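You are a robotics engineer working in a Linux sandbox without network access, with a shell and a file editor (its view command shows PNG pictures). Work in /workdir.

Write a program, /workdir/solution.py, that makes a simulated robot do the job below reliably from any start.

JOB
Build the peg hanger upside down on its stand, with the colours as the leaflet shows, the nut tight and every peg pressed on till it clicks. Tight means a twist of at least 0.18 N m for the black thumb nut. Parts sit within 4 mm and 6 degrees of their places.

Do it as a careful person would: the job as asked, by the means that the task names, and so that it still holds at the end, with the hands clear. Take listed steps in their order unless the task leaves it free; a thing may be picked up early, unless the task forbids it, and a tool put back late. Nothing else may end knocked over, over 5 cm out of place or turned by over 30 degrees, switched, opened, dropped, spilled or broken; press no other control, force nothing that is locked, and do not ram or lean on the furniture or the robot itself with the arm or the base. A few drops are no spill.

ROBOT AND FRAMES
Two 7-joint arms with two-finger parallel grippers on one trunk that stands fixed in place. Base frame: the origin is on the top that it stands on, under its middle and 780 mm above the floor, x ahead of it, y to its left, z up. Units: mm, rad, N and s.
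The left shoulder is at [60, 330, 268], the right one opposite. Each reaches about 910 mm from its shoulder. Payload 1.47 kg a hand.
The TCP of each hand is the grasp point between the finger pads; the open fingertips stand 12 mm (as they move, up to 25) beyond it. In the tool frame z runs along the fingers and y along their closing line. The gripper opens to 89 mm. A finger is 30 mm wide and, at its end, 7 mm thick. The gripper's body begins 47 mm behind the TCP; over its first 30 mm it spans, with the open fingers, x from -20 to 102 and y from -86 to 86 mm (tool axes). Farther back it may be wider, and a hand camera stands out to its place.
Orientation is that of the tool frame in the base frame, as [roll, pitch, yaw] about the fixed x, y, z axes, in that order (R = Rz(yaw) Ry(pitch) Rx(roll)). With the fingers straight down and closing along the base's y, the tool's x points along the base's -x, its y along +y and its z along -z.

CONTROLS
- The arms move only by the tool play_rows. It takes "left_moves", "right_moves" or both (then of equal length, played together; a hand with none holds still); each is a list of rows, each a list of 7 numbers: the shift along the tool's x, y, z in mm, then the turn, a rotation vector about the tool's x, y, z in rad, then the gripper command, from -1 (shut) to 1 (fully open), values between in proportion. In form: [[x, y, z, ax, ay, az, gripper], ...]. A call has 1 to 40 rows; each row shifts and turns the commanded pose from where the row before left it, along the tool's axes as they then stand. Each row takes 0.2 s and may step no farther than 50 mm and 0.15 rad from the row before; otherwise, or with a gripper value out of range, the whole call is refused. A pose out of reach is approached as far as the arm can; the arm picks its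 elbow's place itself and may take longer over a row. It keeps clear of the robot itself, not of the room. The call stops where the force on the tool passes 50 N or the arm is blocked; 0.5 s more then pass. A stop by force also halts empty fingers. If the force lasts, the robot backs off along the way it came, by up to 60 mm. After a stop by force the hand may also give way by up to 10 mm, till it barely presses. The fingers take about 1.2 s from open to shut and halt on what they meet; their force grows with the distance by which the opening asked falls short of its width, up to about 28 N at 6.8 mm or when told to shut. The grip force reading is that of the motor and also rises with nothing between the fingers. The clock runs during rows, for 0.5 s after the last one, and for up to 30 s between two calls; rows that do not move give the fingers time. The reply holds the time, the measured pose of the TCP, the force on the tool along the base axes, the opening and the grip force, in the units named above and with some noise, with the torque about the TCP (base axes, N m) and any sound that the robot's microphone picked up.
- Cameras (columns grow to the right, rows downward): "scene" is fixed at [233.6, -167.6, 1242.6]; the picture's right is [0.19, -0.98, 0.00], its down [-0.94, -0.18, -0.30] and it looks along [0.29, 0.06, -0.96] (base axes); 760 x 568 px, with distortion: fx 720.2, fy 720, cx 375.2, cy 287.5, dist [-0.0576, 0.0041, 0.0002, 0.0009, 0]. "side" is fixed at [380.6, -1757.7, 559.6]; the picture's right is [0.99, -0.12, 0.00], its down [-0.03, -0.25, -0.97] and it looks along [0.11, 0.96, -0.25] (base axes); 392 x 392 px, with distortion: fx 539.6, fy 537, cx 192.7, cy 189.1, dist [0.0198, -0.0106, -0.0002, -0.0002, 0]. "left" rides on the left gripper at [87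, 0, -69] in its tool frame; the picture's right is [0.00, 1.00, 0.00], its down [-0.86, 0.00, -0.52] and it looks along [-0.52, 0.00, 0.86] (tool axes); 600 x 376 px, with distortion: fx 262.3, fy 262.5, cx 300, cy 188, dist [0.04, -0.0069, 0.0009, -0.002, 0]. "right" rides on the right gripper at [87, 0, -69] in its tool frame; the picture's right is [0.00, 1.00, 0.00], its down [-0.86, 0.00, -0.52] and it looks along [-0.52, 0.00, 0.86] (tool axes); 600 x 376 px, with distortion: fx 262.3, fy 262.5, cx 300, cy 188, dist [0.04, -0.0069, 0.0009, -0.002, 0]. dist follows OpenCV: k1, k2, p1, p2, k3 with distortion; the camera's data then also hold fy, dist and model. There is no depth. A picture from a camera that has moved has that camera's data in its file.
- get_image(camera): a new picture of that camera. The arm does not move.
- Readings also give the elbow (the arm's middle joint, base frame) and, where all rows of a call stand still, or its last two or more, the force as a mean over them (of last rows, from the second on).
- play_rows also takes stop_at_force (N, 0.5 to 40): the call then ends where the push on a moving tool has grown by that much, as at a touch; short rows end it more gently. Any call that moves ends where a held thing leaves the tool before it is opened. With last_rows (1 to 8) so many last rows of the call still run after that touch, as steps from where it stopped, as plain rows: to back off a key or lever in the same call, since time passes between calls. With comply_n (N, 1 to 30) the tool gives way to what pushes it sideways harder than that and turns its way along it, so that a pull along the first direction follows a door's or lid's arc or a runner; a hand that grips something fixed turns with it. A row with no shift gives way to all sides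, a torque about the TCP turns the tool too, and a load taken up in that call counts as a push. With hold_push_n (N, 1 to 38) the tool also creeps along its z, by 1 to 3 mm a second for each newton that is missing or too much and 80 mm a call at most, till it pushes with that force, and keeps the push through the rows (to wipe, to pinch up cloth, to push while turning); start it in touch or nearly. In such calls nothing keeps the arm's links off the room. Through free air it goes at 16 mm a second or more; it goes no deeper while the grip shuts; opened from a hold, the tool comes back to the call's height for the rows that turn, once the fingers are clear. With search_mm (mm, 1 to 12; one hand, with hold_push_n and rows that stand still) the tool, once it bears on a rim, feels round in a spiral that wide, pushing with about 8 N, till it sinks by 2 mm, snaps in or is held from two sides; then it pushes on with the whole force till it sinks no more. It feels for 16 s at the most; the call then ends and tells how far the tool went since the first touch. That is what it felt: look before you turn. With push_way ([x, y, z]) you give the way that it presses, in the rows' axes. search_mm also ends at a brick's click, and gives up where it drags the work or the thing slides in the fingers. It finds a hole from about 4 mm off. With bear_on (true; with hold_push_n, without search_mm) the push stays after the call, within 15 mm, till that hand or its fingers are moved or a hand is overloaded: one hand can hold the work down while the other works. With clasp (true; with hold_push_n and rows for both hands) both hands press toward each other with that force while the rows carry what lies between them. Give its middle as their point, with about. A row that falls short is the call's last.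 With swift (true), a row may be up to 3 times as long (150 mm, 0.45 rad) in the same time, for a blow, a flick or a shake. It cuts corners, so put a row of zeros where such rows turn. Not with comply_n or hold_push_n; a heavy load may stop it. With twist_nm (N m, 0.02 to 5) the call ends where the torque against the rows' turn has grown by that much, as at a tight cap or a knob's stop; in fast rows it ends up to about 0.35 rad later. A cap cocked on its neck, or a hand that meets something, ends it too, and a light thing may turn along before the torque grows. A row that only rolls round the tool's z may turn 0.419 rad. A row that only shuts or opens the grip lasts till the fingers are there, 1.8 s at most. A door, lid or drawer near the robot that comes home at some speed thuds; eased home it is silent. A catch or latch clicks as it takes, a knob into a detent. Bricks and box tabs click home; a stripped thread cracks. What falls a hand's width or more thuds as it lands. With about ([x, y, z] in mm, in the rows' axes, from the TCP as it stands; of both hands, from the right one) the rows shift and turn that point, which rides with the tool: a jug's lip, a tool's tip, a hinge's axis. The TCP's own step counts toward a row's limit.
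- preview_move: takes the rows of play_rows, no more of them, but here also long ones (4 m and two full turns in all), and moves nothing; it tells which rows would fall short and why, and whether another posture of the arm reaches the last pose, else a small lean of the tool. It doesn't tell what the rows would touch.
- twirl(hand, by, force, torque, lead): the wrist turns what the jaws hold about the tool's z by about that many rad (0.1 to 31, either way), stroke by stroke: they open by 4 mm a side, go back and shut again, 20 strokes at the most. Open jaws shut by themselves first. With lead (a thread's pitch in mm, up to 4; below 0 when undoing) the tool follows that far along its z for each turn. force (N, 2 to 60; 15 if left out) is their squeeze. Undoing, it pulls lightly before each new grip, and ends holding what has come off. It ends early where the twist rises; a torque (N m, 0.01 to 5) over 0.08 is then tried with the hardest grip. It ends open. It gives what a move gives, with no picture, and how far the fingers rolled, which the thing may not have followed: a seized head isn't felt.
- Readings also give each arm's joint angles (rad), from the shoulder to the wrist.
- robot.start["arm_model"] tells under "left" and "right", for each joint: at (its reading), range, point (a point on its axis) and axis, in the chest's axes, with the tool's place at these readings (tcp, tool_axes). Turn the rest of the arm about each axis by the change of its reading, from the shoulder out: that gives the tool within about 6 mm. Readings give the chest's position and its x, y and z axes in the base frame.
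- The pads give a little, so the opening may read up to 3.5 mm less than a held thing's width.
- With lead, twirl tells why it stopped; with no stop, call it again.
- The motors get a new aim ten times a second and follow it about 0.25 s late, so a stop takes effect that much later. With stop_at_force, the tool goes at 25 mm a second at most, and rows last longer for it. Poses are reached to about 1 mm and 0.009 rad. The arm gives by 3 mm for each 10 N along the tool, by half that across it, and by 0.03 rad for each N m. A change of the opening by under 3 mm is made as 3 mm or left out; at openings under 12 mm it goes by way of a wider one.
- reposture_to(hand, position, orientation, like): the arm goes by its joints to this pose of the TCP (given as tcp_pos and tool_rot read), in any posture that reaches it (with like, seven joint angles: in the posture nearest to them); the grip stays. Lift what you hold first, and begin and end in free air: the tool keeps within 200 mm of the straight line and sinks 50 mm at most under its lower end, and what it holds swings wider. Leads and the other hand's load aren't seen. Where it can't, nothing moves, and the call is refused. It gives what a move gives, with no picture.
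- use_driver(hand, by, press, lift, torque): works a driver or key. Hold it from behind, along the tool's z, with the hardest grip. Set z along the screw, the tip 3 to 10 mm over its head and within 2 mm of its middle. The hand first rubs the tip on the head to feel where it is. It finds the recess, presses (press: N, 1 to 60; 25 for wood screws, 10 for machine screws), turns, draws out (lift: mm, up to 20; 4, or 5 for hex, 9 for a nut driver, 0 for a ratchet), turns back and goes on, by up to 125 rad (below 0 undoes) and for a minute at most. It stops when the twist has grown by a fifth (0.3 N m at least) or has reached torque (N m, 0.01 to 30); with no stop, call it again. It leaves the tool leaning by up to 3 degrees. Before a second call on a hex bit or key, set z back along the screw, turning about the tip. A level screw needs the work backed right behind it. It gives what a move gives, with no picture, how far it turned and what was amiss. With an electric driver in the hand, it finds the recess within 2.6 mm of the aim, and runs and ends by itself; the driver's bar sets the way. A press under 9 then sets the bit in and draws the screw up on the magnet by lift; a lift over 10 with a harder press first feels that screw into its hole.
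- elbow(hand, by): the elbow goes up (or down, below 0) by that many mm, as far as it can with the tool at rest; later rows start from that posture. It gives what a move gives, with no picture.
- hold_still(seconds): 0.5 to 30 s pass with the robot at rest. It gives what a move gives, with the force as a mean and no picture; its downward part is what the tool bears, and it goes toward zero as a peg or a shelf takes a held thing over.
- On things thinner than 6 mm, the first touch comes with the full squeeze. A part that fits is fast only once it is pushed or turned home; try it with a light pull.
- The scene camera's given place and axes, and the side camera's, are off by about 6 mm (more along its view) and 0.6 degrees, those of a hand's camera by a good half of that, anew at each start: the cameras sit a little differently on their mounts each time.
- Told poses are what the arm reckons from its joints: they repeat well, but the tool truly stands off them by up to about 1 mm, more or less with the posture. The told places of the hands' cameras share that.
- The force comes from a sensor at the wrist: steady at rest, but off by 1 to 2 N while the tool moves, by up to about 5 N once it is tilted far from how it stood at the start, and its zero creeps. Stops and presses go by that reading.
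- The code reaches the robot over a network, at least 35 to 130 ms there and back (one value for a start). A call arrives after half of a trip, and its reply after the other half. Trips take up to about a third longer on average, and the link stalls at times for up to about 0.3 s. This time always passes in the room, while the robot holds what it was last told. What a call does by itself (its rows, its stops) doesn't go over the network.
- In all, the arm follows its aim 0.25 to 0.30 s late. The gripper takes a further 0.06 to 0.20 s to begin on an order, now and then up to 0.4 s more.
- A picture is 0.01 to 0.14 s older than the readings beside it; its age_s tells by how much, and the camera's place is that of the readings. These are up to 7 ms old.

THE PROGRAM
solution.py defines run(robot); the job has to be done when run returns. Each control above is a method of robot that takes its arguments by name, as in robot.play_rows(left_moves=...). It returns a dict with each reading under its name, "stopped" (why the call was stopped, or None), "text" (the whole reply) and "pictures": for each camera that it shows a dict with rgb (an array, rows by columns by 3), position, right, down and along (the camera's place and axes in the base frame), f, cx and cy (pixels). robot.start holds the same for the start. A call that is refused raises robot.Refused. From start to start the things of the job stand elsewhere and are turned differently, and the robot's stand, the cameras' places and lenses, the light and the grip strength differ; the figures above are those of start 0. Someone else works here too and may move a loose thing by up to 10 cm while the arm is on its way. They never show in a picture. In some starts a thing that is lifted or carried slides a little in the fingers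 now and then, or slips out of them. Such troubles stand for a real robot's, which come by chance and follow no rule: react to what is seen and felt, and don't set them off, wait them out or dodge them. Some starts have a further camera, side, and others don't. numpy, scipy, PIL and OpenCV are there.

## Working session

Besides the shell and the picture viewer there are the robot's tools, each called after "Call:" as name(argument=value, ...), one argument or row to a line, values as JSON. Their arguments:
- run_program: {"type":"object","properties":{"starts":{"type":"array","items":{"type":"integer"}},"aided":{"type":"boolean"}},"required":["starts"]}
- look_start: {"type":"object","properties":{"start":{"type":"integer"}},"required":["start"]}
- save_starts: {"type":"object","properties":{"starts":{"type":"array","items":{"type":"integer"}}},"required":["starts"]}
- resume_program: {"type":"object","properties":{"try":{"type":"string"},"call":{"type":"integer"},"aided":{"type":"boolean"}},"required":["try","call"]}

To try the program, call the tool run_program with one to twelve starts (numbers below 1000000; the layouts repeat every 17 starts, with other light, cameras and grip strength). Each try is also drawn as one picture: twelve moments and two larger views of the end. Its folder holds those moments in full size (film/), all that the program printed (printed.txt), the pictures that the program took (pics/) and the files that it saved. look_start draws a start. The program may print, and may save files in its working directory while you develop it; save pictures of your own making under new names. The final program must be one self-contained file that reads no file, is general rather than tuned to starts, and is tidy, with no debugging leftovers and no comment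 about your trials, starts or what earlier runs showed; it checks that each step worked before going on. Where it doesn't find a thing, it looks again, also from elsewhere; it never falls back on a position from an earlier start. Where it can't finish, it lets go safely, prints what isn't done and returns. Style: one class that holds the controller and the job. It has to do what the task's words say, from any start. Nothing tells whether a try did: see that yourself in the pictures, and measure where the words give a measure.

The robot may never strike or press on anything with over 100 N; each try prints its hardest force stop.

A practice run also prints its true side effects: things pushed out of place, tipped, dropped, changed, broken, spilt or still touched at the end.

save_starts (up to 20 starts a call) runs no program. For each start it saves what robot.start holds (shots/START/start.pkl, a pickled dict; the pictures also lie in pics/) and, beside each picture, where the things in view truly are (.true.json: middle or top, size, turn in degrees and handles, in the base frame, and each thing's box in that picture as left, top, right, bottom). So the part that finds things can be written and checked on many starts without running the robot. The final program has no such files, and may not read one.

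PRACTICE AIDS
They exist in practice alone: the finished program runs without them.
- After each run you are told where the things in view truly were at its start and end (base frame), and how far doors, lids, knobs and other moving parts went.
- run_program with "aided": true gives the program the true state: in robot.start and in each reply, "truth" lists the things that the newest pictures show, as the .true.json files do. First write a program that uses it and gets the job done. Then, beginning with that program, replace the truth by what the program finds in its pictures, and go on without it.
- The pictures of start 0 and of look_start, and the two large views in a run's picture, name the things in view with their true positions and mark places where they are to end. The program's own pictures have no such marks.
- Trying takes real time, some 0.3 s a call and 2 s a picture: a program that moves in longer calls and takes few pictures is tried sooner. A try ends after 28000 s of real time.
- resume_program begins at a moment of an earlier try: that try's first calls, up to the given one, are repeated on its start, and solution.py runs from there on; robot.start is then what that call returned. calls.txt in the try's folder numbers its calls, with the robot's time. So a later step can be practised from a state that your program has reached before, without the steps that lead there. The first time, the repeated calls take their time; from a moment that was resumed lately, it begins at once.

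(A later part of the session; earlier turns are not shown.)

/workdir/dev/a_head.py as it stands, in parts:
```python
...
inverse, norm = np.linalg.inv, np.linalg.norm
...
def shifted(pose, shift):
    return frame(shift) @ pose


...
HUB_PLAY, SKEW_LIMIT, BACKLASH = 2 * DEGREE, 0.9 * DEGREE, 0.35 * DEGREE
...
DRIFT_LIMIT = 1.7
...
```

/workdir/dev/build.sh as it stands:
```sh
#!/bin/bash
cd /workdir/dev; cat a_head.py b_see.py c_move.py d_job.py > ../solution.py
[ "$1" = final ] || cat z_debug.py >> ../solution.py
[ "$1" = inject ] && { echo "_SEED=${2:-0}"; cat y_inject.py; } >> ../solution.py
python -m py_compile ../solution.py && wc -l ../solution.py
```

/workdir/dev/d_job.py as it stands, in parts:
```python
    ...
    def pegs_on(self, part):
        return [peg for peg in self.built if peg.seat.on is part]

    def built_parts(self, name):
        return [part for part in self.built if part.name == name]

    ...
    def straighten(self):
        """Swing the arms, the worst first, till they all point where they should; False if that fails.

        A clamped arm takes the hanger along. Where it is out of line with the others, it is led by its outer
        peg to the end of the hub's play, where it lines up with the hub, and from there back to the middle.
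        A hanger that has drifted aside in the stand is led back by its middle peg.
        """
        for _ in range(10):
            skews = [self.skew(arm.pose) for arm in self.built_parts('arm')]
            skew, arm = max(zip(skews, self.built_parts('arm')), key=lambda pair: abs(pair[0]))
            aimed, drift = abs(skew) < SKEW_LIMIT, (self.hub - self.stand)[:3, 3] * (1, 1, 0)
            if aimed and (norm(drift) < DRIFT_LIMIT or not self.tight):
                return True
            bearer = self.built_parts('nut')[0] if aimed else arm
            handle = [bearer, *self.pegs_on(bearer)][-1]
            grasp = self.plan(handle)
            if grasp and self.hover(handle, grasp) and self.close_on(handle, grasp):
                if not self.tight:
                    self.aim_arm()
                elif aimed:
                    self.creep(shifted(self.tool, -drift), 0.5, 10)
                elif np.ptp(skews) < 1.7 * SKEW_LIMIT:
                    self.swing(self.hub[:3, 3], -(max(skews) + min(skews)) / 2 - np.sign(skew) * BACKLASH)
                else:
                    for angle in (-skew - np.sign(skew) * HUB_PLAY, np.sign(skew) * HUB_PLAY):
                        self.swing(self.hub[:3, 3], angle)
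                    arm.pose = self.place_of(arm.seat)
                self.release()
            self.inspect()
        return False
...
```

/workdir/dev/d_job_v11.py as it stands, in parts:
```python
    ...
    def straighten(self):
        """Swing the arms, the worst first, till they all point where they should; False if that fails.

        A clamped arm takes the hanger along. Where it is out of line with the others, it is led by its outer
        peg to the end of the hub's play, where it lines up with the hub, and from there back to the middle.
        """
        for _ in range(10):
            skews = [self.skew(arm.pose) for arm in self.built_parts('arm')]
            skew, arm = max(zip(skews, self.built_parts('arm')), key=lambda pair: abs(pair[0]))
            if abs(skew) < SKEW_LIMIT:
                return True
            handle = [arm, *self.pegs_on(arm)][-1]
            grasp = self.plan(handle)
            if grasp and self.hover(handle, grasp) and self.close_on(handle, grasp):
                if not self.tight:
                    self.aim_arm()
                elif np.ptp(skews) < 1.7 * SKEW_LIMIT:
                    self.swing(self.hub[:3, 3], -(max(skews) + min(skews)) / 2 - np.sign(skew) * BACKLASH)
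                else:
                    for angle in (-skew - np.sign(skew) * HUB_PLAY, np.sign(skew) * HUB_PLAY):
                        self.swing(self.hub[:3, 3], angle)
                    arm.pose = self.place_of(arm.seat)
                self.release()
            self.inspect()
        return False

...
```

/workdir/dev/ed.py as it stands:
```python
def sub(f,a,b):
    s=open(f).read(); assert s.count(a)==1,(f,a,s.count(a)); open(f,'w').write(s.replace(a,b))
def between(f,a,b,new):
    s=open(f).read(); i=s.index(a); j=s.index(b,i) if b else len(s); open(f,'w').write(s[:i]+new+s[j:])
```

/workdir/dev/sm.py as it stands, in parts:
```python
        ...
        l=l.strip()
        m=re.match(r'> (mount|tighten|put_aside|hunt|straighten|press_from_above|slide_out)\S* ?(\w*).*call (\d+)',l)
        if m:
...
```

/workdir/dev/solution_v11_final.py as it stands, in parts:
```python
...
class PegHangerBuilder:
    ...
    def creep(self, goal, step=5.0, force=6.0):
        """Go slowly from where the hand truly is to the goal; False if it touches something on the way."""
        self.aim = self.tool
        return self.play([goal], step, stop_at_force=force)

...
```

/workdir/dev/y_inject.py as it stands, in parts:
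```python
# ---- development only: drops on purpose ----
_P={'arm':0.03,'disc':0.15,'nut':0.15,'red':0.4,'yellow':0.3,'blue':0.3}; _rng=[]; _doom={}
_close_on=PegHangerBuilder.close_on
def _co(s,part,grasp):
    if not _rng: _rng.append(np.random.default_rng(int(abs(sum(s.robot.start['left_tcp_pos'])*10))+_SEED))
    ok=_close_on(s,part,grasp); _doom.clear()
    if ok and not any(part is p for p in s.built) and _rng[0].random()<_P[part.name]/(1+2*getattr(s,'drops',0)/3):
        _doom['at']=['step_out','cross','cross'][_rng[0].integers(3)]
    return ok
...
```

```bash
cd /workdir/dev; python sm.py 045 | tr '|' '\n' | cut -c1-700; grep -n -A16 "> swivel" ../runs/045_start332/trace.txt | grep -v "travel\|sits" | cut -c1-170 | head -70
```

```text
== 045_start332 Not done: arms not lined up. / calls 771 pics 76 time 1877.4 cpu 21

 yellow@286: SLID(0.46/1.00 d[-1.1, -0.5, -1.5]) L3 f1 snap19 
 yellow@329: L1 snap23 
 yellow@373: L1 snap20 
 yellow@416: L7 f6 snap20 
 blue@462: L1 snap24 
 blue@505: L1 snap15 
 blue@547: L1 snap21 
 blue@592: L1 snap22 
 straight@637: [-3.3 -2.2 -1.6 -3.3] -[-1.1 -1.3] [-2.1 -1.1 -0.4 -0.1] -[-1.1 -0.7] [ 0.4 -1.3 -0.7 -0.4] -[-1.4 -0.3] [ 0.6 -0.1 -0.5 -0.1] -[-1.3 -0.6] [ 0.7 0. -0.4 -0.1] -[-1.8 -0.5] [ 0.7 -0. -0.4 -0.1] -[-1.2 -0.4] [ 0.7 -0. -0.4 -0.1] -[-1.1 -0.6] [ 0.8 0. -0.4 -0. ] -[-0.8 -0.6] [1.3 0.5 0.1 0.5] -[-0.8 -0.8] [ 0.3 -0.4 -0.8 -0.4] -[-1.1 -0.9] [ 0.5 -0.3 -0.6 -0.3] -[-0.8 -1. ] F true0 0 -1 -1 h[0.0] ~
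52: > swivel yellowP(492.9 36.9 100.8 y179.9 t0.0)s0.99 call 311
53-    #312 play_ t860 l [491.7, 37.4, 227.1] F [-0.2, 0.2, -0.2] w 25.5 j 0.5 0.2 0.1 1.8 -0.0 1.1 0.6 
55-    #313 play_ t862 l [491.7, 37.4, 217.0] F [-0.2, -0.4, 0.3] w 25.5 j 0.5 0.2 0.1 1.9 -0.0 1.1 0.6 
56-    #314 play_ t864 l [491.4, 37.7, 179.1] F [-0.2, 0.1, 0.1] w 25.5 j 0.5 0.2 0.1 1.9 -0.0 1.0 0.6 
57-    #315 play_ t866 l [492.1, 37.3, 162.0] F [0.1, 0.2, 0.0] w 25.5 j 0.5 0.2 0.1 1.9 -0.0 1.0 0.6 
58-    #316 play_ t868 l [492.2, 37.2, 162.0] F [0.1, 0.1, -0.3] w 11.9 j 0.5 0.2 0.1 1.9 -0.0 1.0 0.6 
59-    #317 play_ t871 l [492.0, 37.0, 162.0] F [-0.1, -0.1, 0.2] w 11.9 j 0.7 0.2 -0.1 1.9 0.0 1.0 2.1 
60-  > press call 317
61-     #318 play_ t872 l [492.6, 36.7, 161.8] F [-1.3, 0.6, 4.8] w 11.9 j 0.7 0.2 -0.1 1.9 0.0 1.0 2.1 
62-     #319 play_ t874 l [493.0, 36.6, 161.7] F [-2.7, 1.5, 11.0] w 11.9 j 0.7 0.2 -0.1 1.9 0.0 1.0 2.1 
63-     #320 play_ t875 l [492.8, 36.8, 161.6] F [-2.1, 0.9, 14.2] w 11.9 j 0.7 0.2 -0.1 1.9 0.0 1.0 2.1 
64-     #321 play_ t876 l [492.6, 36.5, 160.6] F [-2.9, 1.0, 19.1] w 11.9 j 0.7 0.2 -0.1 2.0 0.0 0.9 2.1 heard: snap
65-     #322 play_ t878 l [492.1, 36.8, 160.8] F [1.0, -1.6, 0.0] w 11.9 j 0.7 0.2 -0.1 1.9 0.0 1.0 2.1 
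66-  < press -> True  pic 5 0.0s
67-    #323 play_ t879 l [492.2, 37.2, 162.0] F [-0.2, -0.2, -0.1] w 24.1 j 0.7 0.2 -0.1 1.9 0.0 1.0 2.1 
68-    #324 play_ t880 l [492.3, 37.1, 182.3] F [-0.2, -0.2, -0.4] w 24.1 j 0.7 0.2 -0.1 1.9 0.0 1.0 2.1 
--
140: > swivel yellowP(416.0 -36.5 101.0 y-91.0 t0.0)s1.02 call 354
141-    #355 play_ t956 l [414.2, -35.6, 226.6] F [-0.1, 0.0, -0.3] w 25.5 j 0.8 0.1 0.0 1.9 -0.0 1.1 -0.8 
143-    #356 play_ t957 l [415.2, -36.5, 217.2] F [-0.2, -0.1, 0.1] w 25.5 j 0.8 0.1 0.0 1.9 -0.0 1.1 -0.8 
144-    #357 play_ t959 l [414.8, -35.9, 179.5] F [-0.3, 0.0, 0.0] w 25.5 j 0.8 0.2 0.0 2.0 -0.0 1.0 -0.8 
145-    #358 play_ t961 l [415.3, -36.4, 161.3] F [-0.1, 0.1, 0.2] w 25.5 j 0.8 0.2 0.0 2.0 -0.0 0.9 -0.8 
146-    #359 play_ t962 l [415.3, -36.4, 161.3] F [-0.1, -0.1, 0.4] w 11.9 j 0.8 0.2 0.0 2.0 -0.0 0.9 -0.8 
147-    #360 play_ t966 l [415.5, -36.2, 161.3] F [-0.2, 0.2, 0.0] w 11.9 j 0.9 0.2 -0.1 2.0 0.0 1.0 0.7 
148-  > press call 360
149-     #361 play_ t967 l [415.7, -36.7, 161.2] F [-1.1, 1.1, 4.7] w 11.9 j 0.9 0.2 -0.1 2.0 0.0 1.0 0.7 
150-     #362 play_ t968 l [415.9, -37.0, 161.3] F [-2.4, 2.5, 10.9] w 11.9 j 0.9 0.2 -0.1 2.0 0.0 1.0 0.7 
151-     #363 play_ t970 l [415.8, -37.1, 161.3] F [-1.8, 2.6, 14.8] w 11.9 j 0.9 0.2 -0.1 2.0 0.0 0.9 0.7 
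152-     #364 play_ t971 l [415.6, -36.8, 161.1] F [-1.3, 1.1, 20.0] w 11.9 j 0.9 0.2 -0.1 2.0 0.0 0.9 0.7 
153-     #365 play_ t972 l [415.6, -36.7, 159.9] F [-2.5, 2.1, 23.4] w 11.9 j 0.9 0.2 -0.1 2.0 0.0 0.9 0.7 heard: snap
154-     #366 play_ t974 l [415.5, -36.4, 160.2] F [2.1, -0.8, -0.1] w 11.9 j 0.9 0.2 -0.1 2.0 0.0 0.9 0.7 
155-  < press -> True  pic 12 0.0s
156-    #367 play_ t975 l [415.6, -36.3, 161.1] F [0.0, 0.1, -0.2] w 24.1 j 0.9 0.2 -0.1 2.0 0.0 1.0 0.7 
--
230: > swivel yellowP(565.2 -38.0 100.9 y-135.7 t0.0)s0.98 call 397
231-    #398 play_ t1043 l [563.9, -37.6, 226.7] F [-0.2, -0.1, 0.0] w 25.8 j 0.6 0.6 0.0 1.3 -0.0 1.3 1.4 
233-    #399 play_ t1044 l [563.8, -37.6, 216.7] F [-0.2, 0.2, -0.1] w 25.8 j 0.6 0.6 0.0 1.3 -0.0 1.3 1.4 
234-    #400 play_ t1047 l [564.4, -37.5, 180.0] F [-0.2, 0.1, 0.1] w 25.8 j 0.6 0.6 0.0 1.4 -0.0 1.2 1.4 
235-    #401 play_ t1049 l [564.2, -38.4, 161.5] F [0.2, 0.4, 0.0] w 25.8 j 0.6 0.6 0.0 1.4 -0.0 1.1 1.4 
236-    #402 play_ t1050 l [564.2, -38.5, 161.6] F [0.2, 0.4, 0.0] w 11.9 j 0.6 0.6 0.0 1.4 -0.0 1.1 1.4 
237-    #403 play_ t1054 l [564.3, -38.2, 161.6] F [0.0, 0.3, 0.4] w 11.9 j 0.5 0.6 0.1 1.4 -0.1 1.1 0.7 
238-  > press call 403
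239-     #404 play_ t1055 l [564.6, -38.5, 161.5] F [-1.1, 1.0, 4.2] w 11.9 j 0.5 0.6 0.1 1.4 -0.1 1.1 0.7 
240-     #405 play_ t1056 l [564.6, -38.5, 161.3] F [-2.0, 1.9, 9.4] w 11.9 j 0.5 0.6 0.1 1.4 -0.1 1.1 0.7 
241-     #406 play_ t1057 l [564.3, -38.3, 161.2] F [-1.0, 0.9, 12.3] w 11.9 j 0.5 0.6 0.1 1.4 -0.1 1.1 0.7 
242-     #407 play_ t1059 l [564.4, -38.4, 161.1] F [-2.2, 2.0, 16.1] w 11.9 j 0.5 0.6 0.1 1.4 -0.1 1.1 0.7 
243-     #408 play_ t1060 l [564.0, -38.0, 160.5] F [-1.9, 2.3, 20.1] w 11.9 j 0.5 0.6 0.1 1.5 -0.1 1.1 0.7 heard: snap
244-     #409 play_ t1061 l [563.8, -37.8, 161.0] F [-0.1, 0.2, 0.0] w 11.9 j 0.5 0.6 0.1 1.4 -0.1 1.1 0.7 
245-  < press -> True  pic 19 0.0s
246-    #410 play_ t1063 l [564.0, -38.0, 162.0] F [-0.3, 0.3, -0.1] w 24.1 j 0.5 0.6 0.1 1.4 -0.1 1.1 0.7 
--
326: > swivel yellowP(486.7 -113.6 100.8 y-2.7 t0.0)s1.02 call 443
327-    #444 play_ t1154 l [485.2, -113.2, 225.8] F [0.1, 0.1, -0.1] w 25.5 j 0.9 0.5 -0.2 1.3 0.1 1.3 0.7 
329-    #445 play_ t1155 l [486.0, -113.1, 216.8] F [-0.3, 0.2, -0.2] w 25.5 j 0.9 0.5 -0.1 1.4 0.1 1.2 0.7 
330-    #446 play_ t1157 l [485.9, -113.0, 179.5] F [0.2, 0.2, 0.1] w 25.5 j 0.9 0.5 -0.1 1.5 0.1 1.2 0.7 
331-    #447 play_ t1159 l [485.4, -112.7, 161.1] F [-0.1, -0.1, -0.2] w 25.5 j 0.9 0.5 -0.1 1.5 0.1 1.1 0.7 
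332-    #448 play_ t1161 l [485.3, -112.6, 161.1] F [-0.3, 0.0, -0.3] w 11.9 j 0.9 0.5 -0.1 1.5 0.1 1.1 0.7 
333-    #449 play_ t1164 l [485.8, -112.5, 161.2] F [2.7, 0.7, 0.0] w 11.9 j 0.7 0.5 0.1 1.5 -0.1 1.1 -0.8 
334-  > press call 449
335-     #450 play_ t1166 l [485.9, -112.9, 161.0] F [2.1, 1.7, 3.3] w 11.9 j 0.7 0.5 0.1 1.5 -0.1 1.1 -0.8 
336-     #451 play_ t1167 l [486.1, -113.0, 160.8] F [0.1, 2.8, 7.6] w 11.9 j 0.7 0.5 0.1 1.5 -0.1 1.1 -0.8 
337-     #452 play_ t1168 l [485.9, -112.8, 160.7] F [0.8, 2.4, 12.7] w 11.9 j 0.7 0.5 0.1 1.5 -0.1 1.1 -0.8 
338-     #453 play_ t1169 l [485.7, -112.7, 160.7] F [0.8, 2.3, 16.0] w 11.9 j 0.7 0.5 0.1 1.5 -0.1 1.1 -0.8 
339-     #454 play_ t1170 l [485.6, -112.2, 159.8] F [0.9, 3.4, 19.8] w 11.9 j 0.7 0.5 0.1 1.5 -0.1 1.1 -0.8 heard: snap
340-     #455 play_ t1172 l [485.7, -112.3, 160.1] F [4.0, -0.1, 0.0] w 11.9 j 0.7 0.5 0.1 1.5 -0.1 1.1 -0.8 
341-  < press -> True  pic 26 0.0s
342-    #456 play_ t1174 l [485.8, -112.3, 160.0] F [-0.3, -0.1, -0.1] w 24.1 j 0.7 0.5 0.1 1.5 -0.1 1.1 -0.8 
--
420: > swivel blueP(496.5 92.7 100.8 y-136.8 t0.0)s0.95 call 486
421-    #487 play_ t1246 l [494.5, 93.2, 226.1] F [0.0, -0.1, 0.3] w 25.5 j 0.7 0.1 -0.2 1.9 0.0 1.1 1.2 
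```

```bash
cd /workdir; awk '/> straighten/{p=1} p' runs/045_start332/trace.txt | grep -E "skews|= plan|= swing|= release" | cut -c1-200 | tail -50
```

```text
 = plan blueP(623.8 -45.1 100.9 y-3.3 t0.0)s1.03 -> grasp(c5 o26 T(-2.4 -0.0 59.9 y0.0 p10 r-0))  pic 56 0.0s
 = swing ~ -> None 5.29 pic 56 0.0s
 = swing ~ -> None -2.00 pic 56 0.0s
 = release -> blueP(623.6 -38.1 101.1 y0.2 t0.4)s1.03  pic 56 0.0s
   skews [-2.1 -1.1 -0.4 -0.1] stray - hub [-1.1 -0.7] TRUE [(0, -2), (1, -1), (2, -1), (3, 0)] [0.0]
 = plan blueP(494.9 94.0 100.7 y-92.4 t0.0)s0.95 -> grasp(c0 o26 T(0.0 0.0 60.1 y180.0 p-0 r-0))  pic 58 0.0s
 = swing ~ -> None 4.13 pic 58 0.0s
 = swing ~ -> None -2.00 pic 58 0.0s
 = release -> blueP(489.5 94.3 100.8 y-90.0 t0.1)s0.95  pic 58 0.0s
   skews [ 0.4 -1.3 -0.7 -0.4] stray - hub [-1.4 -0.3] TRUE [(0, 0), (1, -2), (2, -1), (3, -1)] [0.0]
 = plan blueP(357.5 -34.9 100.8 y178.5 t0.0)s0.99 -> grasp(c0 o26 T(-0.0 -0.0 60.1 y180.0 p-0 r-0))  pic 60 0.0s
 = swing ~ -> None 3.35 pic 60 0.0s
 = swing ~ -> None -2.00 pic 60 0.0s
 = release -> blueP(357.3 -38.4 100.9 y-179.8 t0.1)s0.99  pic 60 0.0s
   skews [ 0.6 -0.1 -0.5 -0.1] stray - hub [-1.3 -0.6] TRUE [(0, 1), (1, 0), (2, -1), (3, 0)] [0.0]
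 = plan redP(490.3 -38.7 123.8 y45.1 t0.0)s0.90 -> grasp(c0 o26 T(-0.0 0.0 60.1 y-180.0 p-0 r-0))  pic 62 0.0s
 = release -> redP(490.2 -38.4 123.9 y45.1 t0.1)s0.90  pic 62 0.0s
   skews [ 0.7  0.  -0.4 -0.1] stray - hub [-1.8 -0.5] TRUE [(0, 1), (1, 0), (2, -1), (3, 0)] [0.0]
 = plan redP(489.7 -38.5 123.8 y45.2 t0.0)s0.90 -> grasp(c0 o26 T(0.0 -0.0 60.1 y180.0 p-0 r-0))  pic 64 0.0s
 = release -> redP(490.5 -38.0 124.0 y45.0 t0.2)s0.90  pic 64 0.0s
   skews [ 0.7 -0.  -0.4 -0.1] stray - hub [-1.2 -0.4] TRUE [(0, 1), (1, 0), (2, -1), (3, 0)] [0.0]
 = plan redP(490.1 -38.1 123.8 y45.1 t0.0)s0.90 -> grasp(c0 o26 T(0.0 -0.0 60.1 y180.0 p-0 r-0))  pic 66 0.0s
 = release -> redP(490.5 -38.0 123.9 y44.9 t0.4)s0.90  pic 66 0.0s
   skews [ 0.7 -0.  -0.4 -0.1] stray - hub [-1.1 -0.6] TRUE [(0, 1), (1, 0), (2, -1), (3, 0)] [0.0]
 = plan redP(490.3 -38.2 123.9 y45.5 t0.0)s0.90 -> grasp(c0 o26 T(0.0 -0.0 60.1 y180.0 p-0 r-0))  pic 68 0.0s
 = release -> redP(490.6 -38.5 124.0 y45.1 t0.3)s0.90  pic 68 0.0s
   skews [ 0.8  0.  -0.4 -0. ] stray - hub [-0.8 -0.6] TRUE [(0, 1), (1, 0), (2, -1), (3, 0)] [0.0]
 = plan redP(490.5 -37.9 123.8 y45.7 t0.0)s0.90 -> grasp(c0 o26 T(-0.0 0.0 60.1 y-180.0 p-0 r-0))  pic 70 0.0s
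 = release -> redP(490.4 -37.6 123.9 y45.9 t0.2)s0.90  pic 70 0.0s
   skews [1.3 0.5 0.1 0.5] stray - hub [-0.8 -0.8] TRUE [(0, 1), (1, 0), (2, 0), (3, 0)] [0.0]
 = plan blueP(487.9 94.3 100.7 y-88.8 t0.0)s0.95 -> grasp(c0 o26 T(-0.0 0.0 60.1 y180.0 p-0 r-0))  pic 72 0.0s
 = swing ~ -> None -1.07 pic 72 0.0s
 = release -> blueP(490.5 94.2 100.8 y-90.0 t0.0)s0.95  pic 72 0.0s
   skews [ 0.3 -0.4 -0.8 -0.4] stray - hub [-1.1 -0.9] TRUE [(0, 0), (1, -1), (2, -1), (3, -1)] [0.0]
 = plan redP(490.4 -38.4 123.8 y45.3 t0.0)s0.90 -> grasp(c0 o26 T(0.0 0.0 60.1 y-180.0 p-0 r-0))  pic 74 0.0s
 = release -> redP(490.8 -38.2 124.2 y45.1 t0.1)s0.90  pic 74 0.0s
   skews [ 0.5 -0.3 -0.6 -0.3] stray - hub [-0.8 -1. ] TRUE [(0, 0), (1, 0), (2, -1), (3, -1)] [0.0]
```

```bash
cd /workdir/dev; python - <<'E'
from ed import *
f='d_job.py'
sub(f,'''            aimed, drift = abs(skew) < SKEW_LIMIT, (self.hub - self.stand)[:3, 3] * (1, 1, 0)
            if aimed and (norm(drift) < DRIFT_LIMIT or not self.tight):
                return True
            bearer = self.built_parts('nut')[0] if aimed else arm
            handle = [bearer, *self.pegs_on(bearer)][-1]
''','''            if abs(skew) < SKEW_LIMIT:
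                return True
            handle = [arm, *self.pegs_on(arm)][-1]
''')
sub(f,'''                elif aimed:
                    self.creep(shifted(self.tool, -drift), 0.5, 10)
''','')
sub(f,'''        A hanger that has drifted aside in the stand is led back by its middle peg.
''','')
sub('y_inject.py',"_P={'arm':0.03,'disc':0.15,'nut':0.15,'red':0.4,'yellow':0.3,'blue':0.3}","_P={'arm':0,'disc':0,'nut':0,'red':0.2,'yellow':0.35,'blue':0.45}")
sub('y_inject.py',"not any(part is p for p in s.built)","not any(part is p for p in s.built)")
sub('sm.py',"press_from_above|slide_out)","press_from_above|slide_out|swivel)")
E
cp a_head_v11.py a_head.py; diff d_job_v11.py d_job.py; ./build.sh inject 7
```

```text
257a258,278
>     def swivel(self, peg):
>         """Grip a peg anew that stands loose on its stud, turn it as the leaflet draws it and press it on."""
>         obstacles, twist = self.obstacles(but=peg), -wrap(heading((inverse(peg.seat.on.pose) @ peg.pose)[:, 0]), np.pi)
> 
>         def way(grasp):
>             return [peg.pose @ spin(angle) @ inverse(grasp.grip) for angle in np.linspace(0, twist, 13)]
> 
>         def strain(grasp):
>             fingers = finger_blocks(grasp.opening, fingertip(grasp.width))
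>             return max(self.strain(tool, fingers, obstacles) for tool in way(grasp)[::3])
> 
>         grasp, _ = cheapest(list(self.grasps(peg)), strain,
>                             lambda grasp: self.reach_cost(backed(way(grasp)[0], HOVER), *way(grasp)[::3]))
>         if grasp and self.hover(peg, grasp) and self.close_on(peg, grasp):
>             self.play(way(grasp), 2, stop_at_force=10)
>             self.aim = self.tool
>             peg.fast = self.press()
>             self.release()
>             peg.seat.offset = peg.seat.offset @ spin(heading((inverse(self.place_of(peg.seat)) @ peg.pose)[:, 0]))
>             self.inspect()
> 
300c321
<             clicked = name in PEG_COLOURS and self.press()
---
>             clicked = name in PEG_COLOURS and (self.clicked if seat.cost else self.press())
306a328,329
>                 if seat.cost and not part.fast:
>                     self.swivel(part)
1865 ../solution.py
```

Call:
run_program(
  starts=[1000,1023,1012,1022,1029,1032,1005,1009],
  aided=true,
)

```text
start 1000: the program ran to its end; ended at 1707 s after 719 calls; force stops 0; side effects: none; picture: runs/046_start1000/film.png
truly, at the start (base frame, mm): grey hanger arm middle [256.0, -149.0, 19.0], turned 45.0 degrees; grey hanger arm middle [381.0, -102.0, 19.0], turned -131.0 degrees; grey hanger arm middle [259.0, -322.0, 19.0], turned -66.0 degrees; grey hanger arm middle [419.0, -191.0, 19.0], turned -122.0 degrees; green clamp disc middle [287.0, -235.0, 13.0], turned -167.0 degrees; black thumb nut middle [490.0, -206.0, 16.0], turned 146.0 degrees; yellow swivel peg middle [689.0, 32.0, 39.0], turned 45.0 degrees; yellow swivel peg middle [732.0, 74.0, 39.0], turned 44.0 degrees; yellow swivel peg middle [774.0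, 117.0, 39.0], turned 45.0 degrees; yellow swivel peg middle [640.0, 82.0, 39.0], turned 45.0 degrees; blue swivel peg middle [682.0, 124.0, 39.0], turned 45.0 degrees; blue swivel peg middle [725.0, 166.0, 39.0], turned 44.0 degrees; blue swivel peg middle [590.0, 132.0, 39.0], turned 45.0 degrees; blue swivel peg middle [633.0, 174.0, 39.0], turned 45.0 degrees; red swivel peg middle [676.0, 216.0, 39.0], turned 45.0 degrees; spray nozzle middle [404.0, 641.0, 199.0], turned to 90.0 degrees (shut 0.0, open 90.0)
truly, at the end (base frame, mm): grey hanger arm middle [570.0, -37.0, 99.0], turned 0.0 degrees; grey hanger arm middle [489.0, -117.0, 99.0], turned -90.0 degrees; grey hanger arm middle [411.0, -36.0, 99.0], turned 179.0 degrees; grey hanger arm middle [491.0, 44.0, 99.0], turned 89.0 degrees; green clamp disc middle [490.0, -36.0, 105.0], turned -2.0 degrees; black thumb nut middle [490.0, -37.0, 115.0], turned 28.0 degrees; yellow swivel peg middle [416.0, -36.0, 131.0], turned 0.0 degrees; yellow swivel peg middle [489.0, -111.0, 131.0], turned -94.0 degrees; yellow swivel peg middle [564.0, -37.0, 131.0], turned 1.0 degrees; yellow swivel peg middle [491.0, 39.0, 131.0], turned 83.0 degrees; blue swivel peg middle [491.0, 97.0, 131.0], turned 91.0 degrees; blue swivel peg middle [622.0, -36.0, 131.0], turned 1.0 degrees; blue swivel peg middle [489.0, -169.0, 131.0], turned 89.0 degrees; blue swivel peg middle [358.0, -35.0, 131.0], turned 179.0 degrees; red swivel peg middle [490.0, -37.0, 154.0], turned 45.0 degrees; spray head middle [418.0, 593.0, 111.0], turned -73.0 degrees
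truly, parts that move: spray nozzle turns from 0 (shut) to 90 (open) degrees: 90 at the start, 90 to 90 on the way, 90 at the end
The yellow part slipped out of the fingers.
The yellow part slipped out of the fingers.
The peg hanger is built.
calls 672 pics 123 time 1706.5 cpu 57

start 1023: the program ran to its end; ended at 1760 s after 786 calls; force stops 0; side effects: none; picture: runs/046_start1023/film.png
truly, at the start (base frame, mm): grey hanger arm middle [256.0, -149.0, 19.0], turned 45.0 degrees; grey hanger arm middle [290.0, -196.0, 19.0], turned -149.0 degrees; grey hanger arm middle [414.0, -355.0, 19.0], turned -141.0 degrees; grey hanger arm middle [468.0, -114.0, 19.0], turned 149.0 degrees; green clamp disc middle [237.0, -328.0, 10.0], turned -96.0 degrees; black thumb nut middle [292.0, -272.0, 16.0], turned 140.0 degrees; yellow swivel peg middle [689.0, 32.0, 39.0], turned 45.0 degrees; yellow swivel peg middle [732.0, 74.0, 39.0], turned 45.0 degrees; yellow swivel peg middle [774.0, 117.0, 39.0], turned 45.0 degrees; yellow swivel peg middle [640.0, 82.0, 39.0], turned 45.0 degrees; blue swivel peg middle [682.0, 124.0, 39.0], turned 45.0 degrees; blue swivel peg middle [725.0, 166.0, 39.0], turned 43.0 degrees; blue swivel peg middle [590.0, 132.0, 39.0], turned 45.0 degrees; blue swivel peg middle [633.0, 174.0, 39.0], turned 45.0 degrees; red swivel peg middle [676.0, 216.0, 39.0], turned 45.0 degrees; leaflet middle [334.0, 101.0, 138.0], turned 47.0 degrees
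truly, at the end (base frame, mm): grey hanger arm middle [571.0, -37.0, 99.0], turned 0.0 degrees; grey hanger arm middle [491.0, -117.0, 99.0], turned -91.0 degrees; grey hanger arm middle [490.0, 42.0, 99.0], turned 90.0 degrees; grey hanger arm middle [411.0, -38.0, 99.0], turned -180.0 degrees; green clamp disc middle [491.0, -37.0, 105.0], turned 102.0 degrees; black thumb nut middle [491.0, -37.0, 115.0], turned -78.0 degrees; yellow swivel peg middle [416.0, -38.0, 131.0], turned 0.0 degrees; yellow swivel peg middle [491.0, -112.0, 131.0], turned -93.0 degrees; yellow swivel peg middle [566.0, -37.0, 131.0], turned -1.0 degrees; yellow swivel peg middle [490.0, 37.0, 131.0], turned 90.0 degrees; blue swivel peg middle [358.0, -38.0, 131.0], turned 180.0 degrees; blue swivel peg middle [624.0, -37.0, 131.0], turned 0.0 degrees; blue swivel peg middle [490.0, -170.0, 131.0], turned -92.0 degrees; blue swivel peg middle [491.0, 95.0, 131.0], turned 91.0 degrees; red swivel peg middle [491.0, -37.0, 154.0], turned 45.0 degrees; spray head middle [418.0, 593.0, 111.0], turned -73.0 degrees
The yellow part slipped out of the fingers.
The yellow part slipped out of the fingers.
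The blue part slipped out of the fingers.
The peg hanger is built.
calls 726 pics 134 time 1760.2 cpu 116

start 1012: the program ran to its end; ended at 1493 s after 692 calls; force stops 0; side effects: none; picture: runs/046_start1012/film.png
truly, at the start (base frame, mm): grey hanger arm middle [410.0, -307.0, 19.0], turned 88.0 degrees; grey hanger arm middle [403.0, -131.0, 19.0], turned -63.0 degrees; grey hanger arm middle [247.0, -303.0, 19.0], turned -62.0 degrees; grey hanger arm middle [546.0, -200.0, 19.0], turned -156.0 degrees; green clamp disc middle [327.0, -204.0, 13.0], turned -30.0 degrees; black thumb nut middle [265.0, -245.0, 16.0], turned -135.0 degrees; yellow swivel peg middle [689.0, 32.0, 39.0], turned 45.0 degrees; yellow swivel peg middle [732.0, 74.0, 39.0], turned 44.0 degrees; yellow swivel peg middle [774.0, 117.0, 39.0], turned 45.0 degrees; yellow swivel peg middle [640.0, 82.0, 39.0], turned 45.0 degrees; blue swivel peg middle [682.0, 124.0, 39.0], turned 45.0 degrees; blue swivel peg middle [725.0, 166.0, 39.0], turned 44.0 degrees; blue swivel peg middle [590.0, 132.0, 39.0], turned 45.0 degrees; blue swivel peg middle [633.0, 174.0, 39.0], turned 45.0 degrees; red swivel peg middle [676.0, 216.0, 39.0], turned 45.0 degrees; leaflet middle [334.0, 101.0, 138.0], turned 48.0 degrees
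truly, at the end (base frame, mm): grey hanger arm middle [410.0, -37.0, 99.0], turned -180.0 degrees; grey hanger arm middle [490.0, -118.0, 99.0], turned -90.0 degrees; grey hanger arm middle [569.0, -37.0, 99.0], turned 0.0 degrees; grey hanger arm middle [490.0, 43.0, 99.0], turned 90.0 degrees; green clamp disc middle [490.0, -37.0, 105.0], turned 29.0 degrees; black thumb nut middle [490.0, -37.0, 115.0], turned -21.0 degrees; yellow swivel peg middle [415.0, -37.0, 131.0], turned -5.0 degrees; yellow swivel peg middle [564.0, -37.0, 131.0], turned -180.0 degrees; yellow swivel peg middle [490.0, -113.0, 131.0], turned 90.0 degrees; yellow swivel peg middle [490.0, 38.0, 131.0], turned 90.0 degrees; blue swivel peg middle [490.0, -171.0, 131.0], turned -91.0 degrees; blue swivel peg middle [622.0, -37.0, 131.0], turned 0.0 degrees; blue swivel peg middle [357.0, -37.0, 131.0], turned 179.0 degrees; blue swivel peg middle [491.0, 96.0, 131.0], turned 90.0 degrees; red swivel peg middle [490.0, -37.0, 154.0], turned 44.0 degrees; spray head middle [418.0, 593.0, 111.0], turned -73.0 degrees
The yellow part slipped out of the fingers.
The yellow part slipped out of the fingers.
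The yellow part slipped out of the fingers.
The yellow part slipped out of the fingers.
The peg hanger is built.
calls 641 pics 124 time 1493.2 cpu 56

start 1022: the program ran to its end; ended at 1845 s after 818 calls; force stops 0; side effects: none; picture: runs/046_start1022/film.png
truly, at the start (base frame, mm): grey hanger arm middle [256.0, -149.0, 19.0], turned 45.0 degrees; grey hanger arm middle [311.0, -148.0, 19.0], turned 45.0 degrees; grey hanger arm middle [351.0, -248.0, 19.0], turned -179.0 degrees; grey hanger arm middle [490.0, -224.0, 19.0], turned 147.0 degrees; green clamp disc middle [302.0, -343.0, 13.0], turned -135.0 degrees; black thumb nut middle [385.0, -393.0, 16.0], turned 149.0 degrees; yellow swivel peg middle [689.0, 32.0, 39.0], turned 45.0 degrees; yellow swivel peg middle [732.0, 74.0, 39.0], turned 45.0 degrees; yellow swivel peg middle [774.0, 116.0, 39.0], turned 45.0 degrees; yellow swivel peg middle [640.0, 82.0, 39.0], turned 45.0 degrees; blue swivel peg middle [682.0, 124.0, 39.0], turned 45.0 degrees; blue swivel peg middle [725.0, 166.0, 39.0], turned 44.0 degrees; blue swivel peg middle [590.0, 132.0, 39.0], turned 45.0 degrees; blue swivel peg middle [633.0, 174.0, 39.0], turned 45.0 degrees; red swivel peg middle [676.0, 216.0, 39.0], turned 45.0 degrees; leaflet middle [334.0, 100.0, 138.0], turned 48.0 degrees
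truly, at the end (base frame, mm): grey hanger arm middle [492.0, -119.0, 99.0], turned -90.0 degrees; grey hanger arm middle [571.0, -38.0, 99.0], turned 0.0 degrees; grey hanger arm middle [411.0, -38.0, 99.0], turned 180.0 degrees; grey hanger arm middle [492.0, 42.0, 99.0], turned 89.0 degrees; green clamp disc middle [491.0, -39.0, 105.0], turned 61.0 degrees; black thumb nut middle [491.0, -38.0, 115.0], turned -175.0 degrees; yellow swivel peg middle [416.0, -38.0, 131.0], turned -1.0 degrees; yellow swivel peg middle [566.0, -38.0, 131.0], turned 0.0 degrees; yellow swivel peg middle [492.0, -114.0, 131.0], turned -87.0 degrees; yellow swivel peg middle [492.0, 37.0, 131.0], turned 89.0 degrees; blue swivel peg middle [493.0, 95.0, 131.0], turned 89.0 degrees; blue swivel peg middle [624.0, -37.0, 131.0], turned 0.0 degrees; blue swivel peg middle [492.0, -172.0, 131.0], turned -90.0 degrees; blue swivel peg middle [358.0, -38.0, 131.0], turned 178.0 degrees; red swivel peg middle [491.0, -38.0, 154.0], turned 45.0 degrees; folded brown cloth middle [741.0, 638.0, 119.0], its own corners [[757.0, 464.0, 117.0], [760.0, 471.0, 119.0], [757.0, 474.0, 121.0], [750.0, 476.0, 122.0]], 27% lying open
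The yellow part slipped out of the fingers.
The yellow part slipped out of the fingers.
The yellow part slipped out of the fingers.
The yellow part slipped out of the fingers.
The blue part slipped out of the fingers.
The peg hanger is built.
calls 751 pics 142 time 1844.6 cpu 114

start 1029: the program ran to its end; ended at 2475 s after 1245 calls; force stops 0; side effects: none; picture: runs/046_start1029/film.png
truly, at the start (base frame, mm): grey hanger arm middle [410.0, -307.0, 19.0], turned 88.0 degrees; grey hanger arm middle [403.0, -131.0, 19.0], turned -63.0 degrees; grey hanger arm middle [247.0, -303.0, 19.0], turned -62.0 degrees; grey hanger arm middle [546.0, -200.0, 19.0], turned -156.0 degrees; green clamp disc middle [327.0, -204.0, 13.0], turned -30.0 degrees; black thumb nut middle [265.0, -245.0, 16.0], turned -135.0 degrees; yellow swivel peg middle [689.0, 32.0, 39.0], turned 45.0 degrees; yellow swivel peg middle [732.0, 74.0, 39.0], turned 44.0 degrees; yellow swivel peg middle [774.0, 117.0, 39.0], turned 45.0 degrees; yellow swivel peg middle [640.0, 82.0, 39.0], turned 45.0 degrees; blue swivel peg middle [682.0, 124.0, 39.0], turned 45.0 degrees; blue swivel peg middle [725.0, 166.0, 39.0], turned 44.0 degrees; blue swivel peg middle [590.0, 132.0, 39.0], turned 45.0 degrees; blue swivel peg middle [633.0, 174.0, 39.0], turned 45.0 degrees; red swivel peg middle [676.0, 216.0, 39.0], turned 45.0 degrees; spray nozzle middle [404.0, 641.0, 199.0], turned to 90.0 degrees (shut 0.0, open 90.0)
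truly, at the end (base frame, mm): grey hanger arm middle [409.0, -35.0, 99.0], turned 177.0 degrees; grey hanger arm middle [488.0, -118.0, 99.0], turned -91.0 degrees; grey hanger arm middle [570.0, -41.0, 99.0], turned -2.0 degrees; grey hanger arm middle [494.0, 42.0, 99.0], turned 87.0 degrees; green clamp disc middle [490.0, -38.0, 105.0], turned 28.0 degrees; black thumb nut middle [490.0, -38.0, 115.0], turned -28.0 degrees; yellow swivel peg middle [414.0, -35.0, 131.0], turned -2.0 degrees; yellow swivel peg middle [565.0, -41.0, 131.0], turned -2.0 degrees; yellow swivel peg middle [488.0, -113.0, 131.0], turned -91.0 degrees; yellow swivel peg middle [494.0, 37.0, 131.0], turned 87.0 degrees; blue swivel peg middle [356.0, -33.0, 131.0], turned 177.0 degrees; blue swivel peg middle [487.0, -171.0, 131.0], turned -91.0 degrees; blue swivel peg middle [401.0, -14.0, 15.0], turned 96.0 degrees; blue swivel peg middle [497.0, 94.0, 131.0], turned 87.0 degrees; red swivel peg middle [490.0, -38.0, 154.0], turned 43.0 degrees; folded brown cloth middle [741.0, 638.0, 119.0], its own corners [[757.0, 464.0, 117.0], [760.0, 471.0, 119.0], [757.0, 474.0, 121.0], [750.0, 476.0, 122.0]], 27% lying open
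truly, parts that move: spray nozzle turns from 0 (shut) to 90 (open) degrees: 90 at the start, 90 to 90 on the way, 90 at the end
The yellow part slipped out of the fingers.
The blue part slipped out of the fingers.
Stopped: the blue part could not be picked up.
Not done: 1 x blue not mounted, arms not lined up.
calls 1053 pics 268 time 2474.7 cpu 371

start 1032: the program ran to its end; ended at 1469 s after 702 calls; force stops 1, the hardest at 50 N; side effects: hanger peg on the floor; picture: runs/046_start1032/film.png
truly, at the start (base frame, mm): grey hanger arm middle [445.0, -113.0, 19.0], turned 164.0 degrees; grey hanger arm middle [291.0, -184.0, 19.0], turned 45.0 degrees; grey hanger arm middle [326.0, -220.0, 19.0], turned 45.0 degrees; grey hanger arm middle [299.0, -325.0, 19.0], turned -152.0 degrees; green clamp disc middle [367.0, -374.0, 13.0], turned -12.0 degrees; black thumb nut middle [524.0, -198.0, 16.0], turned -67.0 degrees; yellow swivel peg middle [689.0, 32.0, 39.0], turned 45.0 degrees; yellow swivel peg middle [732.0, 74.0, 39.0], turned 44.0 degrees; yellow swivel peg middle [774.0, 117.0, 39.0], turned 45.0 degrees; yellow swivel peg middle [640.0, 82.0, 39.0], turned 45.0 degrees; blue swivel peg middle [682.0, 124.0, 39.0], turned 45.0 degrees; blue swivel peg middle [725.0, 166.0, 39.0], turned 44.0 degrees; blue swivel peg middle [590.0, 132.0, 39.0], turned 45.0 degrees; blue swivel peg middle [633.0, 174.0, 39.0], turned 45.0 degrees; red swivel peg middle [676.0, 216.0, 39.0], turned 45.0 degrees; spray nozzle middle [404.0, 641.0, 199.0], turned to 90.0 degrees (shut 0.0, open 90.0)
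truly, at the end (base frame, mm): grey hanger arm middle [491.0, -117.0, 99.0], turned -89.0 degrees; grey hanger arm middle [410.0, -36.0, 99.0], turned 179.0 degrees; grey hanger arm middle [570.0, -39.0, 99.0], turned -1.0 degrees; grey hanger arm middle [494.0, 42.0, 99.0], turned 87.0 degrees; green clamp disc middle [490.0, -37.0, 105.0], turned -159.0 degrees; black thumb nut middle [491.0, -37.0, 115.0], turned 70.0 degrees; yellow swivel peg middle [415.0, -36.0, 131.0], turned -1.0 degrees; yellow swivel peg middle [491.0, -112.0, 131.0], turned -89.0 degrees; yellow swivel peg middle [565.0, -39.0, 131.0], turned -1.0 degrees; yellow swivel peg middle [494.0, 37.0, 131.0], turned 87.0 degrees; blue swivel peg middle [562.0, 17.0, -740.0], turned -133.0 degrees; blue swivel peg middle [492.0, -170.0, 131.0], turned -89.0 degrees; blue swivel peg middle [357.0, -34.0, 131.0], turned 178.0 degrees; blue swivel peg middle [497.0, 95.0, 131.0], turned 88.0 degrees; red swivel peg middle [491.0, -37.0, 154.0], turned 43.0 degrees; spray head middle [418.0, 593.0, 111.0], turned -73.0 degrees
truly, parts that move: spray nozzle turns from 0 (shut) to 90 (open) degrees: 90 at the start, 90 to 90 on the way, 90 at the end
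The yellow part slipped out of the fingers.
The yellow part slipped out of the fingers.
The blue part slipped out of the fingers.
Stopped: no blue part is to be seen.
Not done: 1 x blue not mounted, arms not lined up.
calls 645 pics 135 time 1469.1 cpu 77

start 1005: the program ran to its end; ended at 1383 s after 640 calls; force stops 0; side effects: none; picture: runs/046_start1005/film.png
truly, at the start (base frame, mm): grey hanger arm middle [256.0, -149.0, 19.0], turned 45.0 degrees; grey hanger arm middle [311.0, -148.0, 19.0], turned 45.0 degrees; grey hanger arm middle [351.0, -248.0, 19.0], turned -179.0 degrees; grey hanger arm middle [490.0, -224.0, 19.0], turned 147.0 degrees; green clamp disc middle [302.0, -343.0, 13.0], turned -135.0 degrees; black thumb nut middle [385.0, -393.0, 16.0], turned 149.0 degrees; yellow swivel peg middle [689.0, 32.0, 39.0], turned 45.0 degrees; yellow swivel peg middle [732.0, 74.0, 39.0], turned 45.0 degrees; yellow swivel peg middle [774.0, 116.0, 39.0], turned 45.0 degrees; yellow swivel peg middle [640.0, 82.0, 39.0], turned 45.0 degrees; blue swivel peg middle [682.0, 124.0, 39.0], turned 45.0 degrees; blue swivel peg middle [725.0, 166.0, 39.0], turned 44.0 degrees; blue swivel peg middle [590.0, 132.0, 39.0], turned 45.0 degrees; blue swivel peg middle [633.0, 174.0, 39.0], turned 45.0 degrees; red swivel peg middle [676.0, 216.0, 39.0], turned 45.0 degrees; leaflet middle [334.0, 100.0, 138.0], turned 48.0 degrees
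truly, at the end (base frame, mm): grey hanger arm middle [490.0, -118.0, 99.0], turned -90.0 degrees; grey hanger arm middle [569.0, -38.0, 99.0], turned 0.0 degrees; grey hanger arm middle [409.0, -38.0, 99.0], turned -180.0 degrees; grey hanger arm middle [490.0, 43.0, 99.0], turned 90.0 degrees; green clamp disc middle [490.0, -37.0, 105.0], turned 62.0 degrees; black thumb nut middle [490.0, -37.0, 115.0], turned -173.0 degrees; yellow swivel peg middle [414.0, -38.0, 131.0], turned -1.0 degrees; yellow swivel peg middle [564.0, -38.0, 131.0], turned 179.0 degrees; yellow swivel peg middle [490.0, -113.0, 131.0], turned -90.0 degrees; yellow swivel peg middle [490.0, 38.0, 131.0], turned 90.0 degrees; blue swivel peg middle [490.0, -171.0, 131.0], turned -91.0 degrees; blue swivel peg middle [622.0, -38.0, 131.0], turned 0.0 degrees; blue swivel peg middle [491.0, 96.0, 131.0], turned 90.0 degrees; blue swivel peg middle [356.0, -38.0, 131.0], turned 179.0 degrees; red swivel peg middle [490.0, -37.0, 154.0], turned 45.0 degrees; spray head middle [418.0, 593.0, 111.0], turned -73.0 degrees
The yellow part slipped out of the fingers.
The blue part slipped out of the fingers.
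The blue part slipped out of the fingers.
The peg hanger is built.
calls 596 pics 116 time 1383.0 cpu 70

start 1009: the program ran to its end; ended at 1577 s after 706 calls; force stops 0; side effects: none; picture: runs/046_start1009/film.png
truly, at the start (base frame, mm): grey hanger arm middle [256.0, -293.0, 19.0], turned 36.0 degrees; grey hanger arm middle [376.0, -312.0, 19.0], turned 42.0 degrees; grey hanger arm middle [501.0, -236.0, 19.0], turned 168.0 degrees; grey hanger arm middle [396.0, -211.0, 19.0], turned -137.0 degrees; green clamp disc middle [390.0, -394.0, 13.0], turned -33.0 degrees; black thumb nut middle [416.0, -53.0, 16.0], turned 170.0 degrees; yellow swivel peg middle [689.0, 32.0, 39.0], turned 45.0 degrees; yellow swivel peg middle [732.0, 74.0, 39.0], turned 44.0 degrees; yellow swivel peg middle [774.0, 116.0, 39.0], turned 45.0 degrees; yellow swivel peg middle [640.0, 82.0, 39.0], turned 45.0 degrees; blue swivel peg middle [682.0, 124.0, 39.0], turned 45.0 degrees; blue swivel peg middle [725.0, 166.0, 39.0], turned 44.0 degrees; blue swivel peg middle [590.0, 132.0, 39.0], turned 45.0 degrees; blue swivel peg middle [633.0, 174.0, 39.0], turned 45.0 degrees; red swivel peg middle [676.0, 216.0, 39.0], turned 45.0 degrees; leaflet middle [335.0, 97.0, 138.0], turned 45.0 degrees
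truly, at the end (base frame, mm): grey hanger arm middle [569.0, -39.0, 99.0], turned 0.0 degrees; grey hanger arm middle [490.0, -120.0, 99.0], turned -89.0 degrees; grey hanger arm middle [489.0, 40.0, 99.0], turned 90.0 degrees; grey hanger arm middle [409.0, -39.0, 99.0], turned 179.0 degrees; green clamp disc middle [489.0, -39.0, 105.0], turned 165.0 degrees; black thumb nut middle [489.0, -39.0, 115.0], turned -179.0 degrees; yellow swivel peg middle [489.0, 35.0, 131.0], turned 90.0 degrees; yellow swivel peg middle [414.0, -39.0, 131.0], turned -1.0 degrees; yellow swivel peg middle [490.0, -114.0, 131.0], turned -89.0 degrees; yellow swivel peg middle [564.0, -39.0, 131.0], turned 180.0 degrees; blue swivel peg middle [488.0, 93.0, 131.0], turned 91.0 degrees; blue swivel peg middle [622.0, -39.0, 131.0], turned 0.0 degrees; blue swivel peg middle [491.0, -172.0, 131.0], turned 90.0 degrees; blue swivel peg middle [356.0, -39.0, 131.0], turned 178.0 degrees; red swivel peg middle [489.0, -39.0, 154.0], turned 43.0 degrees; spray head middle [418.0, 593.0, 111.0], turned -73.0 degrees
The yellow part slipped out of the fingers.
The yellow part slipped out of the fingers.
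The peg hanger is built.
calls 658 pics 125 time 1577.1 cpu 65
```

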